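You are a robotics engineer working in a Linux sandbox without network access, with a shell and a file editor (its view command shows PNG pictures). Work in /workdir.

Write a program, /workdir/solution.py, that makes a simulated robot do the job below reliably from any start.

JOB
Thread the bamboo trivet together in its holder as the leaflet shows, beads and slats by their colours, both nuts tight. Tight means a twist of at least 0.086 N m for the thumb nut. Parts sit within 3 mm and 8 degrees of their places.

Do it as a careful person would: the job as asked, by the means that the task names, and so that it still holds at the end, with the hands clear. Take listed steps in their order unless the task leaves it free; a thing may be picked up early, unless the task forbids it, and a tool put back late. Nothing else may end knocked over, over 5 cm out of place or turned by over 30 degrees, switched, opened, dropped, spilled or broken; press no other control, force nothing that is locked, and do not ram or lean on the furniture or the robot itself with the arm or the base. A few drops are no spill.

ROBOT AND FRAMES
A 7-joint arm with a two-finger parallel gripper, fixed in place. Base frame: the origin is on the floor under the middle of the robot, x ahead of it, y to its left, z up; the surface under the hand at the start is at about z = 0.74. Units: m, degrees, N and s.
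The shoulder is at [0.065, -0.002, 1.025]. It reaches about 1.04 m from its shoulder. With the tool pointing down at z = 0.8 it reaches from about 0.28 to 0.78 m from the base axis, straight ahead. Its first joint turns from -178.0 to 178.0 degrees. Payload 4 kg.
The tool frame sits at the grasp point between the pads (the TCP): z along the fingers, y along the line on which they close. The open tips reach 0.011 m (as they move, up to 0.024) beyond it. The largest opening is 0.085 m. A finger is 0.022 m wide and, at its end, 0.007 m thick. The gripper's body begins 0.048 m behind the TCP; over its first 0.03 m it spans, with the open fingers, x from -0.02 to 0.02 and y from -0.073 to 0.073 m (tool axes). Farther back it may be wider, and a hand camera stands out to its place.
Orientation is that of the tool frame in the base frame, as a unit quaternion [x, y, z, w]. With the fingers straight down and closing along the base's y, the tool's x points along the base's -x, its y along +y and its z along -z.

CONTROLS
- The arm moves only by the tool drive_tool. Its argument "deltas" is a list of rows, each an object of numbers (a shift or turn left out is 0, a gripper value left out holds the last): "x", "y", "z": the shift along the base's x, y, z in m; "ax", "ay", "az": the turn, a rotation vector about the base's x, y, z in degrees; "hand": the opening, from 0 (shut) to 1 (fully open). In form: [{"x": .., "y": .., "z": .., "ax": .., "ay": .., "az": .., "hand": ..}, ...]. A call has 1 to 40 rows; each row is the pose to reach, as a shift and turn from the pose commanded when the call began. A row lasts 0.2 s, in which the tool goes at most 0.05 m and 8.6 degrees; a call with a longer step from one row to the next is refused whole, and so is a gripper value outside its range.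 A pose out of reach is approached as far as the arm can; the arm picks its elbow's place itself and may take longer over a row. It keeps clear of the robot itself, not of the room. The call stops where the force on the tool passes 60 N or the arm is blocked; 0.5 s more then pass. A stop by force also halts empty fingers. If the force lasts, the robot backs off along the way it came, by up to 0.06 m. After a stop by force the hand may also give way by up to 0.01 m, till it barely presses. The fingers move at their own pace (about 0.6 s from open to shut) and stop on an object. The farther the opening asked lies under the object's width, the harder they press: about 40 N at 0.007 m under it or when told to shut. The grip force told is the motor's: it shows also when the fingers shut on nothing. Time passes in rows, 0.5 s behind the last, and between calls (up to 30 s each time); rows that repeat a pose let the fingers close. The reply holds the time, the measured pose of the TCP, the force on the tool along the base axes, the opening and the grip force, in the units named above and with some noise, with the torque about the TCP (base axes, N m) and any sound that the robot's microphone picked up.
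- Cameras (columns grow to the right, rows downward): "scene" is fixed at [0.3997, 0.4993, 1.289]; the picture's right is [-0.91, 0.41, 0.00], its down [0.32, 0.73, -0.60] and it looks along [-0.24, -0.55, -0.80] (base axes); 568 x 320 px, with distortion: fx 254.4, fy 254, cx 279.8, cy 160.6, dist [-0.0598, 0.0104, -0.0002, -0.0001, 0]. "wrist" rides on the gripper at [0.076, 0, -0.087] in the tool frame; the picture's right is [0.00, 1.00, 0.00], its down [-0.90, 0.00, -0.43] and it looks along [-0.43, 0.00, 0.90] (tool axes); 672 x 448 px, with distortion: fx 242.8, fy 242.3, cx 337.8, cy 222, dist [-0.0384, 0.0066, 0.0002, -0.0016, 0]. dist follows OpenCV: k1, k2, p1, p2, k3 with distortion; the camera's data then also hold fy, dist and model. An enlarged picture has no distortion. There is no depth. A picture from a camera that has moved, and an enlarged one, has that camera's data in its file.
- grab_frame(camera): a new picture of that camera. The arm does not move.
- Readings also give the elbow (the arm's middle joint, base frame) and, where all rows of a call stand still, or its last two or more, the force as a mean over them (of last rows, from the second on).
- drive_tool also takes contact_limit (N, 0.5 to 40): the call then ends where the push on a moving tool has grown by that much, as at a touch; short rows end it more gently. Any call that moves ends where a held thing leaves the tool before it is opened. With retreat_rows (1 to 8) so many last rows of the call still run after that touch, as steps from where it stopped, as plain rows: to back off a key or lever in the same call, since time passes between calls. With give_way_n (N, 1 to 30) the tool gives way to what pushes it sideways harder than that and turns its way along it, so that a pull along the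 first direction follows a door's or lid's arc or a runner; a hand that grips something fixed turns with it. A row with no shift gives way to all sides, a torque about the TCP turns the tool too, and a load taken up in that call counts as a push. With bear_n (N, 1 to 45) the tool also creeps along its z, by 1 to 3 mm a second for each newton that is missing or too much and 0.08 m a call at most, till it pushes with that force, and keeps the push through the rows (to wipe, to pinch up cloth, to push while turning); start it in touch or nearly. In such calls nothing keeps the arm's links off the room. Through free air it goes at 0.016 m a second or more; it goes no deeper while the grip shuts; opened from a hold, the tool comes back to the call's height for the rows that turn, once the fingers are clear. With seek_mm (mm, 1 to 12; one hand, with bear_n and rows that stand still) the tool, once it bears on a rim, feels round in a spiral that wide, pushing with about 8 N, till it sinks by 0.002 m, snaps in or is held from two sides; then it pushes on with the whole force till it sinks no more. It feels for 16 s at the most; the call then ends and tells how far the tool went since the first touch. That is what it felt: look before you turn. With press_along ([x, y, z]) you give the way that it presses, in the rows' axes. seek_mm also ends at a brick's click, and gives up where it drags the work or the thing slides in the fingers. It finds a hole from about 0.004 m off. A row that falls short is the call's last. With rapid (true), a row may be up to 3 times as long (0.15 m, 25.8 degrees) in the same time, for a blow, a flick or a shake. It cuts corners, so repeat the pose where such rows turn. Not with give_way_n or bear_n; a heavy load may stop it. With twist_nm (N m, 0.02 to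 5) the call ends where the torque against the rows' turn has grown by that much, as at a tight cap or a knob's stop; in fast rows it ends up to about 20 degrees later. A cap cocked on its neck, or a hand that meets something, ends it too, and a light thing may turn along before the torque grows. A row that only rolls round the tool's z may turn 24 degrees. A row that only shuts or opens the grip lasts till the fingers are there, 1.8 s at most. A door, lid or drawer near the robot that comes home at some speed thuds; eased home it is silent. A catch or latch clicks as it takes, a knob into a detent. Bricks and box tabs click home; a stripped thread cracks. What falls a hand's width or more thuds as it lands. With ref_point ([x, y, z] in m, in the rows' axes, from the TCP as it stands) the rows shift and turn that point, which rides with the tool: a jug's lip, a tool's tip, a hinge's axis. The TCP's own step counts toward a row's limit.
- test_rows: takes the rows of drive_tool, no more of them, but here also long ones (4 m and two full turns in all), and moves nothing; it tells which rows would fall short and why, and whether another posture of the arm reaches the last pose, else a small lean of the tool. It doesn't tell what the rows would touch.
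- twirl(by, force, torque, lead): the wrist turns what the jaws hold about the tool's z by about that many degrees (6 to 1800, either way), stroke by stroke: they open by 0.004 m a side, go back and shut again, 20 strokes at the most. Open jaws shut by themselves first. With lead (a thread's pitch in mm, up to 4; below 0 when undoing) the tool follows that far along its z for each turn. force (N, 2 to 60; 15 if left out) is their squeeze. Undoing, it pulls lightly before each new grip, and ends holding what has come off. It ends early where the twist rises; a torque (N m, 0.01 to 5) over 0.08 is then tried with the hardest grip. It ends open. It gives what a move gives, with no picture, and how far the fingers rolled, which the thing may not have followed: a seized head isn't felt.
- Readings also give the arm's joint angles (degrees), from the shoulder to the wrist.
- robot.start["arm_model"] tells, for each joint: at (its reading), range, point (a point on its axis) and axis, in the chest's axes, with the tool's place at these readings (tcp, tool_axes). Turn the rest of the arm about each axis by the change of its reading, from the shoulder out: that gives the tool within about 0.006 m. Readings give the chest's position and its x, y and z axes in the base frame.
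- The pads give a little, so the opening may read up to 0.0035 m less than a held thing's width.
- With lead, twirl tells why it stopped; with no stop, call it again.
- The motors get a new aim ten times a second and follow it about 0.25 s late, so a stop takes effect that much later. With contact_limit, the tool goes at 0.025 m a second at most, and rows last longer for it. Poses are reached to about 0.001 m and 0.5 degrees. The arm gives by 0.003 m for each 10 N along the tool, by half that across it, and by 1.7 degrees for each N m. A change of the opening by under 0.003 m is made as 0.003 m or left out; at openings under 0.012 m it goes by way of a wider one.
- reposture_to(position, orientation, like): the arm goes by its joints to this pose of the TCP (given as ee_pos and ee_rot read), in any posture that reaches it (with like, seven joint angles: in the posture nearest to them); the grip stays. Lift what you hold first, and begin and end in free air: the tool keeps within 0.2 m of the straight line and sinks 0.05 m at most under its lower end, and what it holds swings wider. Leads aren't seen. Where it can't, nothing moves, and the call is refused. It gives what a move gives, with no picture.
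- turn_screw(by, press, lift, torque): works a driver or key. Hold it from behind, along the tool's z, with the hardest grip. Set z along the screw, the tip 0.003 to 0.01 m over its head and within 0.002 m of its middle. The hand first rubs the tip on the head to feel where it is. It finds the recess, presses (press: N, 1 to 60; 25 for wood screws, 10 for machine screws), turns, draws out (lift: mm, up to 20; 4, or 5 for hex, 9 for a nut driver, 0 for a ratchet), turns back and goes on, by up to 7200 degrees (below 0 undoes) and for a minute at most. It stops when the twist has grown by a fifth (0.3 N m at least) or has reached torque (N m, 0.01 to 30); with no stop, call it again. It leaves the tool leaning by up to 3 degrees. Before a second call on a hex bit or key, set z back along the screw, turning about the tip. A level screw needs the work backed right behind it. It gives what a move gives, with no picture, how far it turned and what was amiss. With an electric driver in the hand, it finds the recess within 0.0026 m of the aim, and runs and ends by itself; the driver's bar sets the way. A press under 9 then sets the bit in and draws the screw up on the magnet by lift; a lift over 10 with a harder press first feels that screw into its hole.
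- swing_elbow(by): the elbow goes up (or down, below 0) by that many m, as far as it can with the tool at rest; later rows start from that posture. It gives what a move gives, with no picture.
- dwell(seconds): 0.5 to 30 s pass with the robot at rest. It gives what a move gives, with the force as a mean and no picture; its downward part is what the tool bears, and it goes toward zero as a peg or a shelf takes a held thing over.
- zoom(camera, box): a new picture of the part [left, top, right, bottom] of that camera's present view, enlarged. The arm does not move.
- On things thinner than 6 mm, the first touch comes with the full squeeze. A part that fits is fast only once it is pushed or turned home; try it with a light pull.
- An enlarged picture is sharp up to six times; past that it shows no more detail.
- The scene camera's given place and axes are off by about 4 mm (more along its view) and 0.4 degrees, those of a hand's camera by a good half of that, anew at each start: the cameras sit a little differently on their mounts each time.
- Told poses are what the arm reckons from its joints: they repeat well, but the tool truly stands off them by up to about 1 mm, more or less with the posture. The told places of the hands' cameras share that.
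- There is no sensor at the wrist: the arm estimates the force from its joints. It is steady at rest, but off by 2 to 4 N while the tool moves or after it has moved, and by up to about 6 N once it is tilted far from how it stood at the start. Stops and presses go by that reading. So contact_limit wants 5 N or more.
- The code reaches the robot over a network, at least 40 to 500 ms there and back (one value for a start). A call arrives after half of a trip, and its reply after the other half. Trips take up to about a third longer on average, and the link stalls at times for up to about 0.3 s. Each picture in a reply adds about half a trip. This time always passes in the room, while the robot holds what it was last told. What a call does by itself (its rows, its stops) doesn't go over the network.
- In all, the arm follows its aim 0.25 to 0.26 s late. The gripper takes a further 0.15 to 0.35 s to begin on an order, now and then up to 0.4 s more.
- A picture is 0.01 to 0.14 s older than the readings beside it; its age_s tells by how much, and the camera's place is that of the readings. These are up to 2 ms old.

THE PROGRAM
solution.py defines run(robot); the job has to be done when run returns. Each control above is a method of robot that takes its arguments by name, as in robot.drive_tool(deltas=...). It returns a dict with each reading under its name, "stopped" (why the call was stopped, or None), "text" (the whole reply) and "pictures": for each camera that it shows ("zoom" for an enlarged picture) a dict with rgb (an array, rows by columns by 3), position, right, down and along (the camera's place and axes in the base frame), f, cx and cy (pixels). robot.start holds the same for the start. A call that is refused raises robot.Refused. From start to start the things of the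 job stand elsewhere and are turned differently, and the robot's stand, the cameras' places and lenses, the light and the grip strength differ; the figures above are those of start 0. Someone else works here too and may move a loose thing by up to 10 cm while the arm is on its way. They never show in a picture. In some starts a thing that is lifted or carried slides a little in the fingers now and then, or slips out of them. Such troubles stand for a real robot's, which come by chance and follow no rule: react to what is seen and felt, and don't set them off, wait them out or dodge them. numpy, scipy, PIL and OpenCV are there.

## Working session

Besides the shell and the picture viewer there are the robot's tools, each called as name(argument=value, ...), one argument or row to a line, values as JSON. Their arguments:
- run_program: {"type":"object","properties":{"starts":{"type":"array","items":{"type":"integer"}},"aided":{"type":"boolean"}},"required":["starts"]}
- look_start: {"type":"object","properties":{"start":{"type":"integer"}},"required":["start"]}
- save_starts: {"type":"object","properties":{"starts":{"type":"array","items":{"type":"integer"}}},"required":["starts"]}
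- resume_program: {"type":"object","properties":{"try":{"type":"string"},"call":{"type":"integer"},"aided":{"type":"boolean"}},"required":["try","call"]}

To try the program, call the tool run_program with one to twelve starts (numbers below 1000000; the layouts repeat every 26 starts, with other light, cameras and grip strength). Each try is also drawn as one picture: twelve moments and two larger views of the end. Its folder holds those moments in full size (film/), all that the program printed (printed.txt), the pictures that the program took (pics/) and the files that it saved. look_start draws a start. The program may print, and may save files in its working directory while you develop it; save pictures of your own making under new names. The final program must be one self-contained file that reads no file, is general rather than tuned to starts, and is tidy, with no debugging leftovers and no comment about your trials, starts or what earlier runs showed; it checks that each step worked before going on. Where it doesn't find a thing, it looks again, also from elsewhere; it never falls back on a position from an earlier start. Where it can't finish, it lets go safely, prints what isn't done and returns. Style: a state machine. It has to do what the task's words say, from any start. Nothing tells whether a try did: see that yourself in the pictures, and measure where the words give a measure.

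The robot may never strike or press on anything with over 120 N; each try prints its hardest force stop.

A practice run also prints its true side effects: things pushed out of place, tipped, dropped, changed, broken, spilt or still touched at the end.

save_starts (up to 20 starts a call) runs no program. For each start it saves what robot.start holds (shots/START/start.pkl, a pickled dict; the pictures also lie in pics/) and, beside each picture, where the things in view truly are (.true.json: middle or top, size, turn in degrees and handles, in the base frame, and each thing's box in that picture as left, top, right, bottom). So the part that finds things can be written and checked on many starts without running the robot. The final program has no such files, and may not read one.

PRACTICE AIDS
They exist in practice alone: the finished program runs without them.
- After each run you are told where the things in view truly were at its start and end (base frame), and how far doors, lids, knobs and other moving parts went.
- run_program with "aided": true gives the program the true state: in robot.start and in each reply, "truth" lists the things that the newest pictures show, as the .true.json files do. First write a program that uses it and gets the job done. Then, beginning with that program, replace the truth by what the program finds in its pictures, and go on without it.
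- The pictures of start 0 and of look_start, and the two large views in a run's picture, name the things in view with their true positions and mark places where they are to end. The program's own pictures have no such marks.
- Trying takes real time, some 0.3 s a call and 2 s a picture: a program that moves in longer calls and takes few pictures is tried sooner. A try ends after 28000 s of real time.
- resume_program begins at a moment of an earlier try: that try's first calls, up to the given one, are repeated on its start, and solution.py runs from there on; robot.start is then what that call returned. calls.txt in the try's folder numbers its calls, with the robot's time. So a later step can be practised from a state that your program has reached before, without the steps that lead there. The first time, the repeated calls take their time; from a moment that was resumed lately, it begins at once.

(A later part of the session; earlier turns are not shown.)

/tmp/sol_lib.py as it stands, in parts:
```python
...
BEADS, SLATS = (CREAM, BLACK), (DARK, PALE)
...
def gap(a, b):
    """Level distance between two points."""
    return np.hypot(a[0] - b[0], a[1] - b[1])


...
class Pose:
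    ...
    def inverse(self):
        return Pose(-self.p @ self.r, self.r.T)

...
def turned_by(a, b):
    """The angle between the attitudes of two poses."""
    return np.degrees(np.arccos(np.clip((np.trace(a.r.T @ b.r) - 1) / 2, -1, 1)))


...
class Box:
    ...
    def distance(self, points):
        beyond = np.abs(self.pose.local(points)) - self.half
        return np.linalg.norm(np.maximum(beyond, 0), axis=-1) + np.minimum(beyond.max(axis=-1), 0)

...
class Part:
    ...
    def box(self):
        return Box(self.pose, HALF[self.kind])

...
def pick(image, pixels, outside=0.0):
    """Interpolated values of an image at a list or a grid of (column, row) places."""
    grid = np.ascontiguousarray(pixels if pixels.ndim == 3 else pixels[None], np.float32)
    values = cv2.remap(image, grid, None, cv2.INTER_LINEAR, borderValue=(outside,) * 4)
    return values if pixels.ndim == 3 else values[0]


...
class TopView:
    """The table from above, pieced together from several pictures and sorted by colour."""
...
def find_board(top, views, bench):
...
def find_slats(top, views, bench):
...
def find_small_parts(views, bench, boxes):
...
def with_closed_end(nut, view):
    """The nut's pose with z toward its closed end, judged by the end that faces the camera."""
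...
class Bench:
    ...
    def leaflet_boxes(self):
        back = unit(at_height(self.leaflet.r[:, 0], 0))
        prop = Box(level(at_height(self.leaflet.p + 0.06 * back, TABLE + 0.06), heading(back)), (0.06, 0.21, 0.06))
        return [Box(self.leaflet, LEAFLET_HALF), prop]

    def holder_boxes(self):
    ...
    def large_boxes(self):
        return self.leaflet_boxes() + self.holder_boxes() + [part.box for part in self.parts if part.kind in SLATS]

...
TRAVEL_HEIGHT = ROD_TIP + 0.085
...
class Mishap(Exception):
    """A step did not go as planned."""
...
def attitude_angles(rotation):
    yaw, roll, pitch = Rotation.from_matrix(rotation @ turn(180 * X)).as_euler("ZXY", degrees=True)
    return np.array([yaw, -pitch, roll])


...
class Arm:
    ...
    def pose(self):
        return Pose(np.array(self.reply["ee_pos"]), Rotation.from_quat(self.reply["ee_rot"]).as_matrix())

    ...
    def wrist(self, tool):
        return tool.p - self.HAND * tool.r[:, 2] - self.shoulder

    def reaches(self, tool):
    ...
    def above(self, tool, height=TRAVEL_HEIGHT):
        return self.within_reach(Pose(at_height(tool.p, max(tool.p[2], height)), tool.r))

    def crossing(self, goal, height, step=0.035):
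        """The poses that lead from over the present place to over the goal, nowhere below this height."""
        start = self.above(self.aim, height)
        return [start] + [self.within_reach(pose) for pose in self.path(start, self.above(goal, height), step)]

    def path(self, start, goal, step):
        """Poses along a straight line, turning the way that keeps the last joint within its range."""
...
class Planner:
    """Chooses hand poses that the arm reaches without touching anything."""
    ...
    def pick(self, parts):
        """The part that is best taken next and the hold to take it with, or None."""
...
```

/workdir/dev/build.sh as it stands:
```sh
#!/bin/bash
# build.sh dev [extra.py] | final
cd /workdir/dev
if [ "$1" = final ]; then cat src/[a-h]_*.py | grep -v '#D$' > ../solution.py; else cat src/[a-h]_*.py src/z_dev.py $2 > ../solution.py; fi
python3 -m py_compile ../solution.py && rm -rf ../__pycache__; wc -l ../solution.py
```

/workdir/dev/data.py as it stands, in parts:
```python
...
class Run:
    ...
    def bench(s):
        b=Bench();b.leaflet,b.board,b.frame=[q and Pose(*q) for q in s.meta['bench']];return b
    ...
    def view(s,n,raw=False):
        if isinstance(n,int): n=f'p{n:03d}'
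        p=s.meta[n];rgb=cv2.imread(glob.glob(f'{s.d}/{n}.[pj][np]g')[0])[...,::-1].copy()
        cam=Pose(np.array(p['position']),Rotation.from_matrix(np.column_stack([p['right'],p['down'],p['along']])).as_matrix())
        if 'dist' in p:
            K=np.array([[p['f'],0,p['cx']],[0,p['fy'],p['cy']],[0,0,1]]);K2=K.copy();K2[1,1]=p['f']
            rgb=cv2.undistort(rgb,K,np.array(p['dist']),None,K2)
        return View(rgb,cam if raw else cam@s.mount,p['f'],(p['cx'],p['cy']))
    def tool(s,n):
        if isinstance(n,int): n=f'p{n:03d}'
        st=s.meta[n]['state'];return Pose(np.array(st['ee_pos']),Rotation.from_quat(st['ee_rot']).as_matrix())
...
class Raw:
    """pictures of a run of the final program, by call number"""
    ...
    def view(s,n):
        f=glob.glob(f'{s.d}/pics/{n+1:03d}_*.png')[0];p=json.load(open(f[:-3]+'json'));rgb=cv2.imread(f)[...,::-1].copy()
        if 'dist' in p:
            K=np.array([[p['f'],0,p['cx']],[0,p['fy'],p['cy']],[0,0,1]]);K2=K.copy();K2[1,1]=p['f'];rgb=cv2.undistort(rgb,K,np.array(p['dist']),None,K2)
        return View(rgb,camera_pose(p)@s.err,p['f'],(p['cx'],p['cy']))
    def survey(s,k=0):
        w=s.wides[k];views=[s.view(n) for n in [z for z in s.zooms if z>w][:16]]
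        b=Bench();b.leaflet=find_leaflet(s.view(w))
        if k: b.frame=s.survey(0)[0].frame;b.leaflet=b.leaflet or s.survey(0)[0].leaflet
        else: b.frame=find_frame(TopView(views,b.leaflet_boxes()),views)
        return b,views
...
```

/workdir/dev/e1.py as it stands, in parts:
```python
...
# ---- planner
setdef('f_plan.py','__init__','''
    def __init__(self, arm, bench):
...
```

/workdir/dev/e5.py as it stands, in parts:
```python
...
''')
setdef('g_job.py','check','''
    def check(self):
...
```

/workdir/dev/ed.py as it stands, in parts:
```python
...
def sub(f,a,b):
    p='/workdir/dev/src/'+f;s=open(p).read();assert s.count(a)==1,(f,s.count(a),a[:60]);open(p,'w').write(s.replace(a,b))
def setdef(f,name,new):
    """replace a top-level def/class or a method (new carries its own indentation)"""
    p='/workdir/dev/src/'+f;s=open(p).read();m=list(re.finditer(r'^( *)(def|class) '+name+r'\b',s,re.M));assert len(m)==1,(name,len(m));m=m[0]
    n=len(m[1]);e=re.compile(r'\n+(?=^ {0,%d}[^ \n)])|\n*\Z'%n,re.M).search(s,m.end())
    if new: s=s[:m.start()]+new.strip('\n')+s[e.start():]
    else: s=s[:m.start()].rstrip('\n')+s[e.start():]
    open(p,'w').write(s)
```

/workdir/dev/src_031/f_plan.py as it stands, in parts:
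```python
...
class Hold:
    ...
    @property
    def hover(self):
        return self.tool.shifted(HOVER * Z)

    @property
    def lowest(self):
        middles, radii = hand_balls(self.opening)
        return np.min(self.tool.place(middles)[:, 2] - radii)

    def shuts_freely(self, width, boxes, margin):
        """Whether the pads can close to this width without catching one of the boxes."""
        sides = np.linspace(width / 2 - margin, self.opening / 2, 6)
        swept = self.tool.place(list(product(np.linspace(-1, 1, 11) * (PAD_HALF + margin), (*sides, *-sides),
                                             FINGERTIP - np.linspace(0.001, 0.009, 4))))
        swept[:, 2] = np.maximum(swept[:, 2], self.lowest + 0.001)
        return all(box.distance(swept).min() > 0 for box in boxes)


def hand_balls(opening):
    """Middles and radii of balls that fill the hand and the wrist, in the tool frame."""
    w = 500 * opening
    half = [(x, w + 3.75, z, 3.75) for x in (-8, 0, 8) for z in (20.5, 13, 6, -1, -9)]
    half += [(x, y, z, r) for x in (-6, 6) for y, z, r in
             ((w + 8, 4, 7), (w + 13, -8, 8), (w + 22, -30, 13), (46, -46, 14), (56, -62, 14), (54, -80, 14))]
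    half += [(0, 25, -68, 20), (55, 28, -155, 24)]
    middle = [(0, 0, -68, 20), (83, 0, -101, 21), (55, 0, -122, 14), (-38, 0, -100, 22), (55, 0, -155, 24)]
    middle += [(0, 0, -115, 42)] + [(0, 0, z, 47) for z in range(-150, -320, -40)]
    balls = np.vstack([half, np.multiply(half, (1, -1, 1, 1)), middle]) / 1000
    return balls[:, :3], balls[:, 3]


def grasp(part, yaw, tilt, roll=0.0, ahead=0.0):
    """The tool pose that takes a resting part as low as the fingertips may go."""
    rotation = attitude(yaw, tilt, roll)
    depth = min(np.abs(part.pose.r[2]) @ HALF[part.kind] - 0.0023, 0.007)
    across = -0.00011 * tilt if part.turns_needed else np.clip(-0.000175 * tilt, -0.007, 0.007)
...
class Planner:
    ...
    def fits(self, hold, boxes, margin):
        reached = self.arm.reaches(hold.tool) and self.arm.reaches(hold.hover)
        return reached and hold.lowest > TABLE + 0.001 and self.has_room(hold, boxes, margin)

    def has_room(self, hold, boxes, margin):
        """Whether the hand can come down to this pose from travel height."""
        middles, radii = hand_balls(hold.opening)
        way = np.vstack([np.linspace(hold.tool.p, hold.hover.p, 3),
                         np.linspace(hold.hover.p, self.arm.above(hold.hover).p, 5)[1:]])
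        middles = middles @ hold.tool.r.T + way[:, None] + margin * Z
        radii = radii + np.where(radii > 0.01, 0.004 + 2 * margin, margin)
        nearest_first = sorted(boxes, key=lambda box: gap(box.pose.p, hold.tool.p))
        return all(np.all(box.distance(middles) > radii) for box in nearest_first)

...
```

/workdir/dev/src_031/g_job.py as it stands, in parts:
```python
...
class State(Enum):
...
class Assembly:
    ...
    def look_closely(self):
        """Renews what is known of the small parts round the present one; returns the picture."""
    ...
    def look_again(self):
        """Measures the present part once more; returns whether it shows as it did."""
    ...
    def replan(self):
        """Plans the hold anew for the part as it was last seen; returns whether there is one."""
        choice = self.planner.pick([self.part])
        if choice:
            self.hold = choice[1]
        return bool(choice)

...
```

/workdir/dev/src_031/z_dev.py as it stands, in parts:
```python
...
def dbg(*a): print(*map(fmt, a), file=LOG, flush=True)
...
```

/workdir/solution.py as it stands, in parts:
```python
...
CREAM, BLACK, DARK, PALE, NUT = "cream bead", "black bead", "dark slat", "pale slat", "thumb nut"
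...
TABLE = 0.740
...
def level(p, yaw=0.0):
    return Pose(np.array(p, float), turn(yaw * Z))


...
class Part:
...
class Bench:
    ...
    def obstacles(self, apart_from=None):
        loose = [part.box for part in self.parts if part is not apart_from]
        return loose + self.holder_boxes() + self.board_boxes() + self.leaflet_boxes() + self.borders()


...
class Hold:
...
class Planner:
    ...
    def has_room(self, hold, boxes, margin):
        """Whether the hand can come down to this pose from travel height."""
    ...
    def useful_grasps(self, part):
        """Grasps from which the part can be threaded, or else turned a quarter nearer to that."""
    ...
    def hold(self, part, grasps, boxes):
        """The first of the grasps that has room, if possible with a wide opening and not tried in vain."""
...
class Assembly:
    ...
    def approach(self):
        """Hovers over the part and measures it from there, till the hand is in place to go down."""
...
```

```bash
cd /workdir/dev; cat > t32.py <<'EOF'
from data import *
r=Raw('033_start2092')
k=max(i for i,w in enumerate(r.wides) if w<583)
b,views=r.survey(k);b.stack_top=.902
top=TopView(views,b.leaflet_boxes()+b.holder_boxes());b.board=find_board(top,views,b)
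b.parts=find_slats(top,views,b);b.parts+=find_small_parts(views,b,b.large_boxes())
for p in b.parts: print(p.kind,p.pose.p.round(3),p.turns_needed,round(p.score,2))
v=r.view(583);arm=r.arm;t=v.camera@r.err.inverse()@arm.mount.inverse();arm.aim=t
seen=find_small_parts([v],b,b.large_boxes())
for p in seen: print('close',p.kind,p.pose.p.round(3),p.turns_needed,round(p.score,2))
n=seen[0];n.pose=with_closed_end(n.pose,v);print(n.turns_needed)
b.parts=[n]+[p for p in b.parts if gap(p.pose.p,n.pose.p)>.011]
pl=Planner(arm,b);h=pl.pick([n])[1];print(h.tool.p,attitude_angles(h.tool.r))
arm.aim=arm.above(t)
goals=arm.crossing(h.hover,TRAVEL_HEIGHT)
poses=[pose for s,g in zip([arm.aim]+goals,goals) for pose in arm.path(s,g,.04)]
for i,p in enumerate(poses+arm.path(poses[-1],h.hover,.04)): print(i,p.p.round(2),attitude_angles(p.r).round(0),(arm.wrist(p)+arm.shoulder).round(2),arm.reaches(p))
cv2.imwrite('a.png',v.rgb[...,::-1])
EOF
python3 t32.py
```

```text
thumb nut [0.51 0.03 0.75] 0 0.78
close thumb nut [0.51 0.03 0.75] 0 0.68
2
[0.52 0.03 0.77] [  4.1 -38.   -0. ]
0 [0.51 0.03 0.99] [4. 0. 0.] [0.51 0.03 1.3 ] True
1 [0.5  0.03 0.99] [ 4. -6.  0.] [0.53 0.03 1.3 ] True
2 [0.49 0.03 0.99] [  4. -13.   0.] [0.56 0.03 1.3 ] True
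3 [0.48 0.03 0.99] [  4. -19.   0.] [0.58 0.04 1.29] True
4 [0.47 0.03 0.99] [  4. -25.   0.] [0.6  0.04 1.27] True
5 [0.45 0.03 0.99] [  4. -32.   0.] [0.62 0.04 1.26] True
6 [0.44 0.03 0.99] [  4. -38.  -0.] [0.63 0.04 1.24] True
7 [0.46 0.03 0.96] [  4. -38.  -0.] [0.65 0.04 1.21] True
8 [0.47 0.03 0.93] [  4. -38.  -0.] [0.66 0.04 1.18] True
9 [0.48 0.03 0.9 ] [  4. -38.  -0.] [0.67 0.04 1.14] True
10 [0.5  0.03 0.87] [  4. -38.  -0.] [0.69 0.04 1.11] True
11 [0.51 0.03 0.84] [  4. -38.  -0.] [0.7  0.05 1.08] True
12 [0.52 0.03 0.81] [  4. -38.  -0.] [0.71 0.05 1.05] True
```

```bash
cd /workdir/dev; cat >> t32.py <<'EOF'
print('--- as approach() did it')
up=Part(NUT,level(n.pose.p));h0=pl.hold(up,pl.useful_grasps(up),b.obstacles(n))
h=Hold(n.pose@up.pose.inverse()@h0.tool,h0.opening);print('has_room',pl.has_room(h,b.obstacles(n),.0005),'lowest',h.lowest)
goals=arm.crossing(h.hover,TRAVEL_HEIGHT)
poses=[pose for s,g in zip([arm.aim]+goals,goals) for pose in arm.path(s,g,.04)]
print(len(poses),'rows; first row with the hand at the table:',next(i+1 for i,p in enumerate(poses) if Hold(p,.03).lowest<TABLE))
EOF
python3 t32.py | sed -n '/---/,$p'; cat src/z_dev.py; cat s3.py; cmp ../solution.py final_031.py && echo same
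```

```text
--- as approach() did it
has_room True lowest 0.3696999999999999
46 rows; first row with the hand at the table: 37


import pickle, time
from PIL import Image
np.set_printoptions(precision=2, suppress=True, linewidth=200)
LIMIT = 2200
LOG = open('log.txt', 'w')
def fmt(a):
    if isinstance(a, Part): return f"<{a.kind} {np.round(a.pose.p*1000,1).tolist()} t{a.turns_needed} h{heading(a.pose.r[:, 2 if a.kind not in SLATS else 0]):.0f} s{a.score:.2f}>"
    return f'{a:.4g}' if isinstance(a, (float, np.floating)) else str(a)
def dbg(*a): print(*map(fmt, a), file=LOG, flush=True)
class Spy:
    def __init__(s, robot): s.r = robot; s.start = robot.start; s.Refused = robot.Refused; s.n = 0; s.meta = {}; s.job = None; s.last = dict(robot.start)
    def __getattr__(s, name):
        def f(**k):
            r = getattr(s.r, name)(**k); s.n += 1; s.last.update(r)
            if s.last['clock'] > LIMIT: raise TimeoutError
            known = ('clock', 'ee_pos', 'ee_rot', 'wrist_force', 'mean force', 'torque', 'grip_width', 'grip_force', 'joint angles', 'elbow', 'joints allow', 'chest')
            if name in ('zoom', 'grab_frame'):
                p = list(r['pictures'].values())[-1]; n = f'p{s.n:03d}'; Image.fromarray(p['rgb']).save(n + '.jpg', quality=95, subsampling=0)
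                s.meta[n] = dict(p, rgb=None, state={k: v for k, v in s.last.items() if k not in ('pictures', 'truth')}, truth=r.get('truth'))
                T = [t for t in r.get('truth') or [] if np.linalg.norm(np.array(t['centre']) - s.last['ee_pos']) < .075 and t['name'] in HALF]
                dbg(f'  #{s.n}', name, *[(t['name'], t['centre'], t['yaw'], t['tilt']) for t in T])
            else:
                e = attitude_angles(Rotation.from_quat(r['ee_rot']).as_matrix())
                dbg(f'  #{s.n}', r['clock'], name[:5], len(k.get('deltas', [])), np.round(np.array(r['ee_pos']) * 1000, 1).tolist(), e.round(1).tolist(), 'F', r['wrist_force'], 'w', r['grip_width'], r['grip_force'], 'q', [int(a) for a in r['joint angles']], *[l[:260] for l in r['text'].split('\n') if not l.startswith(known)])
            return {k: v for k, v in r.items() if k != 'truth'}
        return f
def run(robot):
    spy = Spy(robot)
    try:
        if 'RESUME' in globals(): RESUME(spy)
        else:
            spy.job = Assembly(spy)
            if 'SETUP' in globals(): SETUP(spy.job)
            spy.job.run()
    except TimeoutError: print('DEV LIMIT')
    finally:
        j = spy.job
        spy.meta['mount'] = (j.arm.mount_error.p, j.arm.mount_error.r)
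        spy.meta['bench'] = [q and (q.p, q.r) for q in (j.bench.leaflet, j.bench.board, j.bench.frame)]
        pickle.dump(spy.meta, open('data.pkl', 'wb'))
def SETUP(job):
    job.todo = [job.todo[2], job.todo[5], job.todo[8]]
    thread = job.thread
    def bad():
        if job.mendings: return thread()
        off = .0013 * X
        job.arm.move(job.on_line(ROD_TIP - .006), step=.003, limit=6)
        job.arm.move(job.on_line(ROD_TIP - .007, 1).shifted(2 * off), job.on_line(ROD_SHOULDER - .012, 1).shifted(2 * off), step=.003, limit=6)
        dbg('deliberate', job.underside())
        job.threaded = True; job.arm.open_to(.026); job.arm.rise()
        return State.CHECK
    job.thread = bad
same
```

```bash
cd /workdir/dev; python3 - <<'EOF'
from ed import *
sub('f_plan.py','''        reached = self.arm.reaches(hold.tool) and self.arm.reaches(hold.hover)
        return reached and hold.lowest > TABLE + 0.001 and self.has_room(hold, boxes, margin)
''','''        return self.arm.reaches(hold.tool) and self.arm.reaches(hold.hover) and self.has_room(hold, boxes, margin)
''')
sub('f_plan.py','''        return all(np.all(box.distance(middles) > radii) for box in nearest_first)''',
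'''        return hold.lowest > TABLE + 0.001 and all(np.all(box.distance(middles) > radii) for box in nearest_first)''')
setdef('g_job.py','approach','''
    def hover(self):
        """Brings the open hand over the part; if it does not get there, other holds come first next time."""
        try:
            self.go(self.hold.hover, self.hold.opening)
        except Mishap:
            self.planner.failed.append(self.hold.tool)
            raise

    def approach(self):
        """Hovers over the part and measures it from there, till the hand is in place to go down."""
        for _ in range(3):
            self.hover()
            before, planned = Part(self.kind, self.part.pose), self.hold
            if self.kind in SLATS or self.part.turns_needed == 1:
                if not self.look_again():
                    raise Mishap(f"no {self.kind} shows where one was seen")
            else:
                sure = self.part.score > 0.5
                view = self.look_closely()
                if not self.part or self.part.turns_needed == 1:
                    return State.SURVEY if sure and not self.part else State.CHOOSE
                if self.kind == NUT:
                    self.part.pose = with_closed_end(self.part.pose, view)
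            moved = Hold(self.part.pose @ before.pose.inverse() @ planned.tool, planned.opening)
            boxes = self.bench.obstacles(apart_from=self.part)
            if self.part.turns_needed == before.turns_needed and self.planner.has_room(moved, boxes, 0.0005):
                self.hold = moved
            elif not self.replan():
                return State.CHOOSE
            if gap(self.hold.tool.p, planned.tool.p) < 0.008 and turned_by(self.hold.tool, planned.tool) < 8:
                return State.TAKE
        return State.CHOOSE
''')
EOF
cat > s5.py <<'EOF'
LIMIT = 5200
def SETUP(job):
    """practice only: every part falls once, at a random row of a carry"""
    spy, arm = job.robot, job.arm
    rng = np.random.default_rng(int(spy.start['pictures']['wrist']['rgb'].sum()))
    dropped, call, carrying = set(), arm.call, [False]
    go = job.go
    def carry(goal, opening=None):
        carrying[0] = arm.holding and len(job.todo) not in dropped
        try: go(goal, opening)
        finally: carrying[0] = False
    def faulty(control, **k):
        rows = k.get('deltas', [])
        if carrying[0] and control == 'drive_tool' and len(rows) > 3 and 'contact_limit' not in k:
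            dropped.add(len(job.todo)); carrying[0] = False
            n = int(rng.integers(1, max(2, int(.75 * len(rows)))))
            rows = rows[:n] + [{**r, 'hand': .3} for r in [rows[n]] * 4] + [{**rows[n], 'hand': 0.0}] * 4
            r = call(control, deltas=rows); dbg('DROP', job.kind, r['ee_pos'])
            r['stopped'] = 'staged fall'
            return r
        return call(control, **k)
    job.go, arm.call = carry, faulty
    import builtins
    globals()['print'] = lambda *a, **k: None if not k and ('staged' in a[0] or 'not on the rods' in a[0]) else builtins.print(*a, **k)
EOF
python3 t11.py | grep -c -E "NONE|NOPARK"; ./build.sh dev s5.py
```

```text
0
1676 ../solution.py
```

run_program(
  starts=[3003,3006,3009,3012,3015,3018,3021,3024],
  aided=true,
)

```text
start 3003: the program ran to its end; ended at 2527 s after 1284 calls; force stops 0; side effects: none; picture: runs/036_start3003/film.png
truly, at the start (base frame, m): cream bead middle [0.696, 0.179, 0.755], turned 95.0 degrees; cream bead middle [0.676, 0.127, 0.755], turned 41.0 degrees; dark slat middle [0.557, -0.383, 0.75], turned -73.0 degrees; black bead middle [0.639, 0.213, 0.755], turned 163.0 degrees; black bead middle [0.593, 0.173, 0.755], turned -24.0 degrees; pale slat middle [0.47, -0.345, 0.75], turned -91.0 degrees; cream bead middle [0.694, 0.396, 0.747], turned 126.0 degrees; cream bead middle [0.633, 0.128, 0.755], turned -27.0 degrees; dark slat middle [0.622, -0.34, 0.75], turned 89.0 degrees; black bead middle [0.537, 0.263, 0.755], turned -168.0 degrees; black bead middle [0.536, 0.179, 0.755], turned -115.0 degrees; pale slat middle [0.751, -0.276, 0.75], turned 54.0 degrees; thumb nut middle [0.339, 0.216, 0.746], turned -53.0 degrees; thumb nut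 middle [0.496, 0.303, 0.746], turned 51.0 degrees
truly, at the end (base frame, m): cream bead middle [0.54, -0.07, 0.773], turned 91.0 degrees; dark slat middle [0.54, -0.124, 0.79], turned -90.0 degrees; black bead middle [0.54, -0.18, 0.875], turned 159.0 degrees; black bead middle [0.54, -0.07, 0.807], turned -37.0 degrees; pale slat middle [0.54, -0.124, 0.824], turned -90.0 degrees; cream bead middle [0.54, -0.179, 0.841], turned -65.0 degrees; cream bead middle [0.54, -0.07, 0.841], turned 114.0 degrees; dark slat middle [0.54, -0.124, 0.858], turned 90.0 degrees; black bead middle [0.54, -0.07, 0.875], turned -62.0 degrees; black bead middle [0.54, -0.179, 0.807], turned -122.0 degrees; pale slat middle [0.54, -0.125, 0.892], turned 90.0 degrees; thumb nut middle [0.54, -0.07, 0.908], turned -9.0 degrees; thumb nut middle [0.54, -0.18, 0.908], turned 30.0 degrees; trivet frame middle [0.54, -0.125, 0.827], turned -90.0 degrees
thread: the pale slat met the rod's tip
The trivet is threaded and both nuts are tight.

start 3006: the program ran to its end; ended at 1743 s after 899 calls; force stops 0; side effects: none; picture: runs/036_start3006/film.png
truly, at the start (base frame, m): cream bead middle [0.92, 0.151, 0.747], turned -153.0 degrees; cream bead middle [0.718, 0.201, 0.755], turned 155.0 degrees; dark slat middle [0.59, -0.363, 0.75], turned -87.0 degrees; black bead middle [0.64, 0.28, 0.755], turned 0.0 degrees; black bead middle [0.544, 0.146, 0.747], turned 103.0 degrees; pale slat middle [0.494, -0.101, 0.75], turned 110.0 degrees; cream bead middle [0.685, 0.28, 0.755], turned 0.0 degrees; dark slat middle [0.515, -0.347, 0.75], turned -62.0 degrees; black bead middle [0.595, 0.28, 0.755], turned 0.0 degrees; black bead middle [0.565,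 0.037, 0.747], turned -74.0 degrees; pale slat middle [0.678, -0.439, 0.75], turned 118.0 degrees; thumb nut middle [0.494, 0.295, 0.746], turned 28.0 degrees; thumb nut middle [0.55, 0.23, 0.754], turned 0.0 degrees; bead board middle [0.64, 0.255, 0.747], turned -90.0 degrees
truly, at the end (base frame, m): dark slat middle [0.589, -0.125, 0.79], turned -90.0 degrees; black bead middle [0.589, -0.07, 0.807], turned -9.0 degrees; black bead middle [0.509, 0.176, 0.747], turned 104.0 degrees; pale slat middle [0.59, -0.125, 0.824], turned 90.0 degrees; cream bead middle [0.59, -0.18, 0.841], turned -52.0 degrees; dark slat middle [0.495, -0.358, 0.747], turned -59.0 degrees; black bead middle [0.365, 0.251, 0.746], turned -49.0 degrees; black bead middle [0.589, -0.18, 0.807], turned -62.0 degrees; pale slat middle [0.678, -0.439, 0.75], turned 118.0 degrees; thumb nut middle [0.494, 0.295, 0.746], turned 28.0 degrees; thumb nut middle [0.55, 0.23, 0.754], turned 0.0 degrees; trivet frame middle [0.59, -0.125, 0.827], turned -90.0 degrees
choose: no cream bead was found within reach
choose: no cream bead was found within reach
choose: no cream bead was found within reach
choose: no cream bead was found within reach
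choose: no cream bead was found within reach
choose: no cream bead was found within reach
choose: no cream bead was found within reach
choose: no cream bead was found within reach
choose: no cream bead was found within reach
choose: no cream bead was found within reach
choose: no cream bead was found within reach
choose: no cream bead was found within reach
Not done: cream bead, dark slat, black bead, black bead, pale slat, thumb nut, thumb nut.

start 3009: the program ran to its end; ended at 2786 s after 1354 calls; force stops 0; side effects: none; picture: runs/036_start3009/film.png
truly, at the start (base frame, m): cream bead middle [0.647, 0.21, 0.747], turned -23.0 degrees; cream bead middle [0.753, -0.002, 0.747], turned 11.0 degrees; dark slat middle [0.604, -0.502, 0.75], turned 64.0 degrees; black bead middle [0.71, 0.188, 0.747], turned 13.0 degrees; pale slat middle [0.311, -0.356, 0.75], turned -135.0 degrees; cream bead middle [0.608, 0.135, 0.755], turned 110.0 degrees; cream bead middle [0.576, -0.037, 0.747], turned -17.0 degrees; dark slat middle [0.667, -0.265, 0.75], turned 32.0 degrees; black bead middle [0.44, 0.205, 0.747], turned -138.0 degrees; black bead middle [0.617, -0.059, 0.747], turned -27.0 degrees; pale slat middle [0.786, -0.416, 0.75], turned -61.0 degrees; thumb nut middle [0.434, 0.07, 0.746], turned 162.0 degrees; thumb nut middle [0.48, 0.059, 0.754], turned -10.0 degrees; bead board middle [0.59, 0.105, 0.747], turned -90.0 degrees
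truly, at the end (base frame, m): cream bead middle [0.54, -0.33, 0.841], turned -154.0 degrees; dark slat middle [0.539, -0.275, 0.79], turned 90.0 degrees; black bead middle [0.54, -0.33, 0.807], turned 7.0 degrees; black bead middle [0.54, -0.221, 0.875], turned 66.0 degrees; pale slat middle [0.54, -0.275, 0.824], turned -90.0 degrees; cream bead middle [0.54, -0.221, 0.841], turned 71.0 degrees; dark slat middle [0.54, -0.275, 0.858], turned -90.0 degrees; black bead middle [0.54, -0.33, 0.875], turned -90.0 degrees; black bead middle [0.54, -0.221, 0.807], turned -6.0 degrees; pale slat middle [0.54, -0.276, 0.892], turned -90.0 degrees; thumb nut middle [0.54, -0.22, 0.908], turned -90.0 degrees; thumb nut middle [0.54, -0.33, 0.908], turned -3.0 degrees; trivet frame middle [0.54, -0.275, 0.827], turned -90.0 degrees
choose: no cream bead was found within reach
choose: no cream bead was found within reach
The trivet is threaded and both nuts are tight.

start 3012: the program ran to its end; ended at 2865 s after 1526 calls; force stops 0; side effects: none; picture: runs/036_start3012/film.png
truly, at the start (base frame, m): cream bead middle [0.609, 0.271, 0.747], turned -150.0 degrees; dark slat middle [0.569, -0.458, 0.75], turned -81.0 degrees; black bead middle [0.496, 0.279, 0.747], turned 129.0 degrees; pale slat middle [0.341, -0.352, 0.75], turned 107.0 degrees; cream bead middle [0.594, 0.194, 0.755], turned 147.0 degrees; cream bead middle [0.512, -0.069, 0.747], turned 103.0 degrees; dark slat middle [0.611, -0.243, 0.75], turned -64.0 degrees; pale slat middle [0.741, -0.346, 0.75], turned 119.0 degrees; thumb nut middle [0.376, 0.152, 0.746], turned 126.0 degrees; thumb nut middle [0.381, 0.09, 0.746], turned 80.0 degrees; short divider middle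 [0.509, 0.615, 0.764], turned -90.0 degrees
truly, at the end (base frame, m): cream bead middle [0.54, -0.17, 0.84], turned 56.0 degrees; cream bead middle [0.54, -0.17, 0.773], turned -129.0 degrees; dark slat middle [0.54, -0.225, 0.79], turned -90.0 degrees; black bead middle [0.54, -0.28, 0.874], turned -98.0 degrees; black bead middle [0.54, -0.28, 0.807], turned -173.0 degrees; pale slat middle [0.267, -0.376, 0.747], turned 101.0 degrees; cream bead middle [0.539, -0.28, 0.773], turned 127.0 degrees; cream bead middle [0.54, -0.28, 0.84], turned 152.0 degrees; dark slat middle [0.54, -0.225, 0.857], turned -90.0 degrees; black bead middle [0.54, -0.17, 0.874], turned -166.0 degrees; black bead middle [0.54, -0.171, 0.807], turned -53.0 degrees; pale slat middle [0.54, -0.225, 0.824], turned 90.0 degrees; thumb nut middle [0.376, 0.152, 0.746], turned 126.0 degrees; thumb nut middle [0.381, 0.09, 0.746], turned 80.0 degrees; trivet frame middle [0.54, -0.225, 0.827], turned -90.0 degrees
approach: no pale slat shows where one was seen
take: stopped in row 4: the held thing left the tool; the commanded pose is now the measured one
approach: no pale slat shows where one was seen
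approach: no pale slat shows where one was seen
approach: no pale slat shows where one was seen
approach: no pale slat shows where one was seen
choose: no black bead was found within reach
choose: no black bead was found within reach
choose: no black bead was found within reach
approach: no pale slat shows where one was seen
choose: no pale slat was found within reach
approach: no pale slat shows where one was seen
approach: no pale slat shows where one was seen
approach: no pale slat shows where one was seen
approach: no pale slat shows where one was seen
choose: no pale slat was found within reach
approach: no pale slat shows where one was seen
approach: no pale slat shows where one was seen
approach: no pale slat shows where one was seen
approach: no pale slat shows where one was seen
choose: no pale slat was found within reach
Not done: pale slat, thumb nut, thumb nut.

start 3015: the program ran to its end; ended at 2572 s after 1258 calls; force stops 0; side effects: none; picture: runs/036_start3015/film.png
truly, at the start (base frame, m): cream bead middle [0.797, 0.264, 0.747], turned 28.0 degrees; dark slat middle [0.596, -0.379, 0.75], turned 102.0 degrees; black bead middle [0.64, 0.28, 0.755], turned 0.0 degrees; black bead middle [0.654, 0.138, 0.747], turned -42.0 degrees; pale slat middle [0.457, -0.354, 0.75], turned -82.0 degrees; cream bead middle [0.606, 0.324, 0.747], turned -121.0 degrees; cream bead middle [0.644, 0.07, 0.747], turned -53.0 degrees; dark slat middle [0.733, -0.202, 0.75], turned 124.0 degrees; black bead middle [0.586, 0.261, 0.755], turned -177.0 degrees; black bead middle [0.518, 0.009, 0.747], turned 35.0 degrees; pale slat middle [0.753, -0.401, 0.75], turned -75.0 degrees; thumb nut middle [0.55, 0.28, 0.754], turned 0.0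 degrees; thumb nut middle [0.531, 0.214, 0.754], turned -1.0 degrees; trivet frame middle [0.59, -0.125, 0.827], turned -90.0 degrees
truly, at the end (base frame, m): cream bead middle [0.59, -0.179, 0.841], turned -128.0 degrees; cream bead middle [0.59, -0.07, 0.841], turned 145.0 degrees; dark slat middle [0.59, -0.124, 0.79], turned 90.0 degrees; black bead middle [0.59, -0.07, 0.807], turned -8.0 degrees; black bead middle [0.591, -0.07, 0.875], turned -116.0 degrees; pale slat middle [0.591, -0.124, 0.824], turned -90.0 degrees; cream bead middle [0.59, -0.179, 0.773], turned -4.0 degrees; dark slat middle [0.59, -0.124, 0.858], turned 90.0 degrees; black bead middle [0.59, -0.179, 0.807], turned 172.0 degrees; black bead middle [0.59, -0.179, 0.875], turned 162.0 degrees; pale slat middle [0.59, -0.125, 0.892], turned -91.0 degrees; thumb nut middle [0.59, -0.07, 0.908], turned -124.0 degrees; thumb nut middle [0.59, -0.18, 0.908], turned 0.0 degrees; trivet frame middle [0.59, -0.125, 0.827], turned -90.0 degrees
The trivet is threaded and both nuts are tight.

start 3018: the program ran to its end; ended at 1446 s after 907 calls; force stops 0; side effects: none; picture: runs/036_start3018/film.png
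truly, at the start (base frame, m): cream bead middle [0.679, -0.184, 0.747], turned -22.0 degrees; dark slat middle [0.521, -0.504, 0.75], turned 104.0 degrees; black bead middle [0.628, 0.147, 0.747], turned -93.0 degrees; black bead middle [0.586, 0.017, 0.755], turned 16.0 degrees; pale slat middle [0.434, -0.487, 0.75], turned -97.0 degrees; cream bead middle [0.635, 0.08, 0.755], turned 0.0 degrees; cream bead middle [0.756, -0.104, 0.747], turned -32.0 degrees; dark slat middle [0.618, -0.574, 0.75], turned -88.0 degrees; black bead middle [0.523, 0.09, 0.755], turned 33.0 degrees; black bead middle [0.542, 0.006, 0.755], turned 54.0 degrees; pale slat middle [0.745, -0.39, 0.75], turned 97.0 degrees; thumb nut middle [0.385, -0.004, 0.746], turned 41.0 degrees; thumb nut middle [0.56, -0.094, 0.746], turned -98.0 degrees; trivet frame middle [0.54, -0.325, 0.827], turned -90.0 degrees
truly, at the end (base frame, m): cream bead middle [0.54, -0.271, 0.773], turned 150.0 degrees; cream bead middle [0.54, -0.38, 0.841], turned -6.0 degrees; dark slat middle [0.54, -0.326, 0.79], turned 90.0 degrees; black bead middle [0.539, -0.38, 0.807], turned -97.0 degrees; black bead middle [0.53, -0.044, 0.746], turned -30.0 degrees; pale slat middle [0.511, -0.494, 0.747], turned -81.0 degrees; cream bead middle [0.583, -0.427, 0.746], turned 62.0 degrees; dark slat middle [0.637, -0.577, 0.747], turned -99.0 degrees; black bead middle [0.523, 0.085, 0.755], turned 23.0 degrees; black bead middle [0.54, -0.271, 0.807], turned 58.0 degrees; pale slat middle [0.539, -0.326, 0.824], turned 90.0 degrees; thumb nut middle [0.385, -0.004, 0.746], turned 41.0 degrees; thumb nut middle [0.56, -0.094, 0.746], turned -98.0 degrees; trivet frame middle [0.54, -0.325, 0.827], turned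 -90.0 degrees
choose: no cream bead was found within reach
choose: no cream bead was found within reach
choose: no cream bead was found within reach
choose: no cream bead was found within reach
choose: no cream bead was found within reach
choose: no cream bead was found within reach
choose: no cream bead was found within reach
choose: no cream bead was found within reach
choose: no cream bead was found within reach
choose: no cream bead was found within reach
Not done: cream bead, dark slat, black bead, black bead, pale slat, thumb nut, thumb nut.

start 3021: the program ran to its end; ended at 3112 s after 1300 calls; force stops 0; side effects: none; picture: runs/036_start3021/film.png
truly, at the start (base frame, m): cream bead middle [0.652, 0.103, 0.747], turned 122.0 degrees; cream bead middle [0.737, 0.17, 0.755], turned -6.0 degrees; dark slat middle [0.594, -0.424, 0.75], turned 171.0 degrees; black bead middle [0.606, 0.291, 0.747], turned 130.0 degrees; black bead middle [0.646, 0.173, 0.755], turned 9.0 degrees; pale slat middle [0.372, -0.399, 0.75], turned -92.0 degrees; cream bead middle [0.599, 0.341, 0.747], turned 61.0 degrees; cream bead middle [0.685, 0.18, 0.755], turned 0.0 degrees; dark slat middle [0.732, -0.205, 0.75], turned 78.0 degrees; black bead middle [0.595, 0.23, 0.755], turned 0.0 degrees; black bead middle [0.502, 0.056, 0.747], turned 99.0 degrees; pale slat middle [0.754, -0.383, 0.75], turned 93.0 degrees; thumb nut middle [0.415, 0.129, 0.746], turned 79.0 degrees; thumb nut middle [0.461, 0.083, 0.746], turned -102.0 degrees; trivet frame middle [0.59, -0.175, 0.827], turned -90.0 degrees
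truly, at the end (base frame, m): cream bead middle [0.591, -0.23, 0.841], turned -7.0 degrees; dark slat middle [0.59, -0.176, 0.858], turned 90.0 degrees; black bead middle [0.59, -0.121, 0.875], turned 175.0 degrees; black bead middle [0.589, -0.12, 0.807], turned -67.0 degrees; pale slat middle [0.591, -0.175, 0.824], turned -90.0 degrees; cream bead middle [0.59, -0.121, 0.841], turned 136.0 degrees; cream bead middle [0.59, -0.23, 0.773], turned -7.0 degrees; dark slat middle [0.59, -0.175, 0.79], turned 91.0 degrees; black bead middle [0.591, -0.23, 0.875], turned -115.0 degrees; black bead middle [0.59, -0.23, 0.807], turned 132.0 degrees; pale slat middle [0.591, -0.176, 0.892], turned 90.0 degrees; thumb nut middle [0.59, -0.23, 0.908], turned 48.0 degrees; thumb nut middle [0.59, -0.12, 0.908], turned 9.0 degrees; trivet frame middle [0.59, -0.175, 0.827], turned -90.0 degrees
choose: no cream bead was found within reach
The trivet is threaded and both nuts are tight.

start 3024: the program ran to its end; ended at 2070 s after 1269 calls; force stops 0; side effects: none; picture: runs/036_start3024/film.png
truly, at the start (base frame, m): cream bead middle [0.855, 0.029, 0.747], turned 178.0 degrees; dark slat middle [0.436, -0.34, 0.75], turned -72.0 degrees; black bead middle [0.696, 0.237, 0.747], turned -8.0 degrees; black bead middle [0.574, 0.019, 0.747], turned 56.0 degrees; pale slat middle [0.508, -0.532, 0.75], turned 49.0 degrees; cream bead middle [0.603, 0.275, 0.747], turned -58.0 degrees; dark slat middle [0.643, -0.278, 0.75], turned -106.0 degrees; black bead middle [0.648, 0.235, 0.747], turned 53.0 degrees; black bead middle [0.545, 0.13, 0.755], turned 0.0 degrees; pale slat middle [0.784, -0.431, 0.75], turned 35.0 degrees; thumb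 nut middle [0.45, 0.07, 0.746], turned 113.0 degrees; thumb nut middle [0.504, 0.084, 0.747], turned -177.0 degrees; bead board middle [0.59, 0.155, 0.747], turned -90.0 degrees
truly, at the end (base frame, m): cream bead middle [0.539, -0.28, 0.773], turned 87.0 degrees; cream bead middle [0.539, -0.281, 0.84], turned -37.0 degrees; dark slat middle [0.54, -0.226, 0.79], turned -90.0 degrees; black bead middle [0.539, -0.171, 0.807], turned -8.0 degrees; black bead middle [0.539, -0.281, 0.807], turned 38.0 degrees; pale slat middle [0.54, -0.226, 0.824], turned 90.0 degrees; cream bead middle [0.539, -0.17, 0.84], turned -134.0 degrees; cream bead middle [0.54, -0.171, 0.773], turned -38.0 degrees; dark slat middle [0.54, -0.226, 0.857], turned 90.0 degrees; black bead middle [0.54, -0.17, 0.874], turned -119.0 degrees; black bead middle [0.54, -0.281, 0.874], turned -39.0 degrees; pale slat middle [0.858, -0.533, 0.747], turned 33.0 degrees; thumb nut middle [0.45, 0.07, 0.746], turned 113.0 degrees; thumb nut middle [0.504, 0.084, 0.747], turned -177.0 degrees; trivet frame middle [0.54, -0.225, 0.827], turned -90.0 degrees
choose: no pale slat was found within reach
choose: no pale slat was found within reach
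choose: no pale slat was found within reach
choose: no pale slat was found within reach
choose: no pale slat was found within reach
choose: no pale slat was found within reach
choose: no pale slat was found within reach
choose: no pale slat was found within reach
choose: no pale slat was found within reach
choose: no pale slat was found within reach
choose: no pale slat was found within reach
Not done: pale slat, thumb nut, thumb nut.
```

```bash
cd /workdir/dev; ./build.sh final; ls ../runs | tail -8
```

```text
1591 ../solution.py
036_start3003
036_start3006
036_start3009
036_start3012
036_start3015
036_start3018
036_start3021
036_start3024
```

```bash
cd /workdir/dev; grep -c DROP ../runs/036*/log.txt | tr '\n' ' '; echo; grep -h "^chosen <thumb nut.* t2" ../runs/036*/log.txt | head -5; grep -c "^close.*thumb nut" ../runs/036*/log.txt | tr '\n' ' '; echo; for s in 3006 3018; do echo == $s; L=../runs/036_start$s/log.txt; n=$(grep -n DROP $L | tail -1 | cut -d: -f1); head -$n $L | grep "^chosen" | tail -1; tail -n +$n $L | grep -E "^(DROP|MISHAP|chosen|close|again)" | uniq -c | cut -c1-170 | head -12;  tail -n +$n $L | grep "^frame" | grep -o "<cream[^>]*>" | head -5; python3 - <<EOF
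import pickle
m=pickle.load(open('../runs/036_start$s/data.pkl','rb'))
ks=sorted([k for k in m if k[0]=='p'],key=lambda k:int(k[1:]))[-90:]
print({(tuple(t['centre']),t['tilt']) for k in ks for t in m[k]['truth'] or [] if t['name']=='cream bead' and t['centre'][2]<.77})
print(m['bench'][0][0])
EOF
done
```

```text
../runs/036_start3003/log.txt:14 ../runs/036_start3006/log.txt:7 ../runs/036_start3009/log.txt:14 ../runs/036_start3012/log.txt:11 ../runs/036_start3015/log.txt:14 ../runs/036_start3018/log.txt:8 ../runs/036_start3021/log.txt:14 ../runs/036_start3024/log.txt:12 
../runs/036_start3003/log.txt:5 ../runs/036_start3006/log.txt:0 ../runs/036_start3009/log.txt:7 ../runs/036_start3012/log.txt:0 ../runs/036_start3015/log.txt:7 ../runs/036_start3018/log.txt:0 ../runs/036_start3021/log.txt:8 ../runs/036_start3024/log.txt:0 
== 3006
chosen <cream bead [789.4, 47.3, 747.0] t0 h0 s0.44> [ 3.71 37.   -0.  ] 0.031
      1 DROP cream bead [0.6218, -0.1355, 0.9655]
      1 MISHAP staged fall
      1 MISHAP the cream bead is not on the rods
      1 chosen <cream bead [717.6, -316.2, 747.0] t0 h0 s0.77> [-25.67  37.     0.  ] 0.031
      1 close <cream bead [716.6, -317.3, 747.0] t0 h0 s0.78>
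     10 MISHAP no cream bead was found within reach
      1 chosen <cream bead [417.7, 176.0, 747.0] t1 h13 s0.35> [ 12.54 -38.     0.  ] 0.031
      1 close
      2 MISHAP no cream bead was found within reach
<cream bead [717.6, -316.2, 747.0] t0 h0 s0.77>
<cream bead [417.7, 176.0, 747.0] t1 h13 s0.35>
set()
[0.90762682 0.40930924 0.8729422 ]
== 3018
chosen <cream bead [755.4, -106.1, 747.0] t0 h0 s0.62> [-8.68 37.    0.  ] 0.031
      1 DROP cream bead [0.5981, -0.2197, 0.9388]
      1 MISHAP staged fall
      1 MISHAP the cream bead is not on the rods
      4 MISHAP no cream bead was found within reach
      1 chosen <cream bead [418.9, -346.4, 747.0] t1 h35 s0.41> [35.23 52.    0.  ] 0.031
      1 close
      5 MISHAP no cream bead was found within reach
      1 chosen <cream bead [419.2, -346.4, 747.0] t1 h36 s0.44> [36.29 52.    0.  ] 0.031
      1 close
      1 MISHAP no cream bead was found within reach
<cream bead [583.5, -429.2, 747.0] t1 h153 s0.74>
<cream bead [583.4, -428.5, 747.0] t1 h152 s0.64>
<cream bead [583.2, -429.3, 747.0] t1 h151 s0.67>
<cream bead [583.0, -428.4, 747.0] t1 h152 s0.81>
<cream bead [418.9, -346.4, 747.0] t1 h35 s0.41>
{((0.583, -0.427, 0.746), 90)}
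[0.82734831 0.15859316 0.8729422 ]
```

```bash
cd /workdir/dev; python3 - <<'EOF'
import pickle
m=pickle.load(open('../runs/036_start3006/data.pkl','rb'))
ks=sorted([k for k in m if k[0]=='p'],key=lambda k:int(k[1:]))
seen={}
for k in ks:
    for t in m[k]['truth'] or []:
        if t['name']=='cream bead' and t['centre'][2]<.76: seen.setdefault(tuple(round(c,2) for c in t['centre']),[]).append(int(k[1:]))
for c,v in seen.items(): print(c,v[0],v[-1],len(v))
EOF
grep -E "^(frame|DROP cream|chosen <cream)" ../runs/036_start3006/log.txt | head -22 | while read l; do case "$l" in frame*) echo "S: $(echo $l | grep -o '<cream[^>]*>' | sed 's/cream bead //' | tr '\n' ' ')";; *) echo "$l" | cut -c1-70;; esac; done
```

```text
(0.92, 0.15, 0.75) 3 28 19
(0.72, 0.2, 0.76) 3 85 43
(0.69, 0.28, 0.76) 3 112 47
(0.79, 0.05, 0.75) 5 554 194
(0.88, 0.24, 0.75) 40 57 6
(0.68, 0.24, 0.76) 124 165 9
(0.72, -0.32, 0.75) 566 614 9
S: 
S: 
S: 
S: <[921.0, 151.3, 747.0] t0 h0 s0.80> <[718.9, 201.0, 755.0] t0 h0 s0.78> <[685.7, 280.0, 755.0] t0 h0 s0.78> <[789.3, 47.4, 747.0] t0 h0 s0.63> 
chosen <cream bead [921.0, 151.3, 747.0] t0 h0 s0.80> [39.97 37.   -0.
DROP cream bead [0.9012, 0.1464, 0.9044]
S: 
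S: 
S: 
S: <[719.3, 200.7, 755.0] t0 h0 s0.84> <[686.0, 279.8, 755.0] t0 h0 s0.76> <[789.6, 46.8, 747.0] t0 h0 s0.44> 
chosen <cream bead [719.3, 200.7, 755.0] t0 h0 s0.84> [16.93 37.   -0.
chosen <cream bead [686.0, 279.8, 755.0] t0 h0 s0.76> [24.08 37.   -0.
DROP cream bead [0.6704, 0.2485, 0.8312]
S: 
S: 
S: 
S: <[679.5, 244.0, 755.0] t0 h0 s0.83> <[789.0, 47.8, 747.0] t0 h0 s0.69> 
chosen <cream bead [679.5, 244.0, 755.0] t0 h0 s0.83> [ 1.49 37.   -0.
S: 
S: 
S: 
S: <[789.3, 47.8, 747.0] t0 h0 s0.70> 
```

```bash
cd /workdir/dev; grep -E "^(DROP pale|chosen <pale|again <pale|parking <pale|MISHAP no)" ../runs/036_start3012/log.txt | sed 's/pale slat //' | cut -c1-90 | head -44
```

```text
chosen <[342.5, -353.0, 750.0] t0 h107 s0.88> [-72.6  -0.   -0. ] 0.031
again <[342.5, -352.5, 750.0] t0 h107 s0.91>
DROP [0.3424, -0.3527, 0.8606]
chosen <[267.9, -376.7, 747.0] t2 h101 s0.88> [-79.3 -38.   -0. ] 0.036
again <[267.8, -375.0, 747.0] t2 h101 s0.88>
MISHAP no shows where one was seen
chosen <[742.2, -346.2, 750.0] t0 h119 s0.81> [-61.1  20.    0. ] 0.031
again <[741.9, -346.2, 750.0] t0 h119 s0.94>
chosen <[268.0, -376.6, 747.0] t2 h101 s0.84> [-79.34 -38.    -0.  ] 0.036
again <[267.2, -371.7, 747.0] t2 h101 s0.67>
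MISHAP no shows where one was seen
chosen <[268.3, -376.4, 747.0] t2 h101 s0.89> [-79.19 -38.    -0.  ] 0.036
again <[267.5, -375.3, 747.0] t2 h101 s0.89>
MISHAP no shows where one was seen
chosen <[268.0, -376.5, 747.0] t2 h101 s0.90> [-79.25 -38.    -0.  ] 0.036
again <[267.8, -375.2, 747.0] t2 h101 s0.88>
MISHAP no shows where one was seen
chosen <[267.8, -376.7, 747.0] t2 h101 s0.87> [-79.25 -38.    -0.  ] 0.036
again <[267.6, -375.0, 747.0] t2 h101 s0.89>
MISHAP no shows where one was seen
chosen <[739.6, -347.5, 750.0] t0 h113 s0.82> [-66.62  20.    -0.  ] 0.031
again <[739.3, -347.6, 750.0] t0 h113 s0.94>
parking <[625.0, -369.7, 750.0] t0 h27 s1.00> [26.79 20.   -0.  ]
chosen <[625.0, -369.7, 750.0] t0 h27 s1.00> [26.79 -0.   -0.  ] 0.031
again <[625.2, -369.8, 750.0] t0 h27 s0.94>
MISHAP no black bead was found within reach
MISHAP no black bead was found within reach
MISHAP no black bead was found within reach
chosen <[268.1, -376.5, 747.0] t2 h101 s0.88> [-79.23 -38.    -0.  ] 0.036
again <[267.8, -375.0, 747.0] t2 h101 s0.90>
MISHAP no shows where one was seen
MISHAP no was found within reach
chosen <[268.0, -376.5, 747.0] t2 h101 s0.84> [-79.31 -38.    -0.  ] 0.036
again <[267.9, -375.0, 747.0] t2 h101 s0.89>
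MISHAP no shows where one was seen
chosen <[268.2, -376.5, 747.0] t2 h101 s0.89> [-79.21 -38.     0.  ] 0.036
again <[267.8, -374.8, 747.0] t2 h101 s0.89>
MISHAP no shows where one was seen
chosen <[268.0, -376.3, 747.0] t2 h101 s0.90> [-79.24 -38.     0.  ] 0.036
again <[267.7, -374.9, 747.0] t2 h101 s0.89>
MISHAP no shows where one was seen
chosen <[268.3, -376.7, 747.0] t2 h101 s0.88> [-79.22 -38.    -0.  ] 0.036
again <[267.3, -371.7, 747.0] t2 h101 s0.64>
MISHAP no shows where one was seen
```

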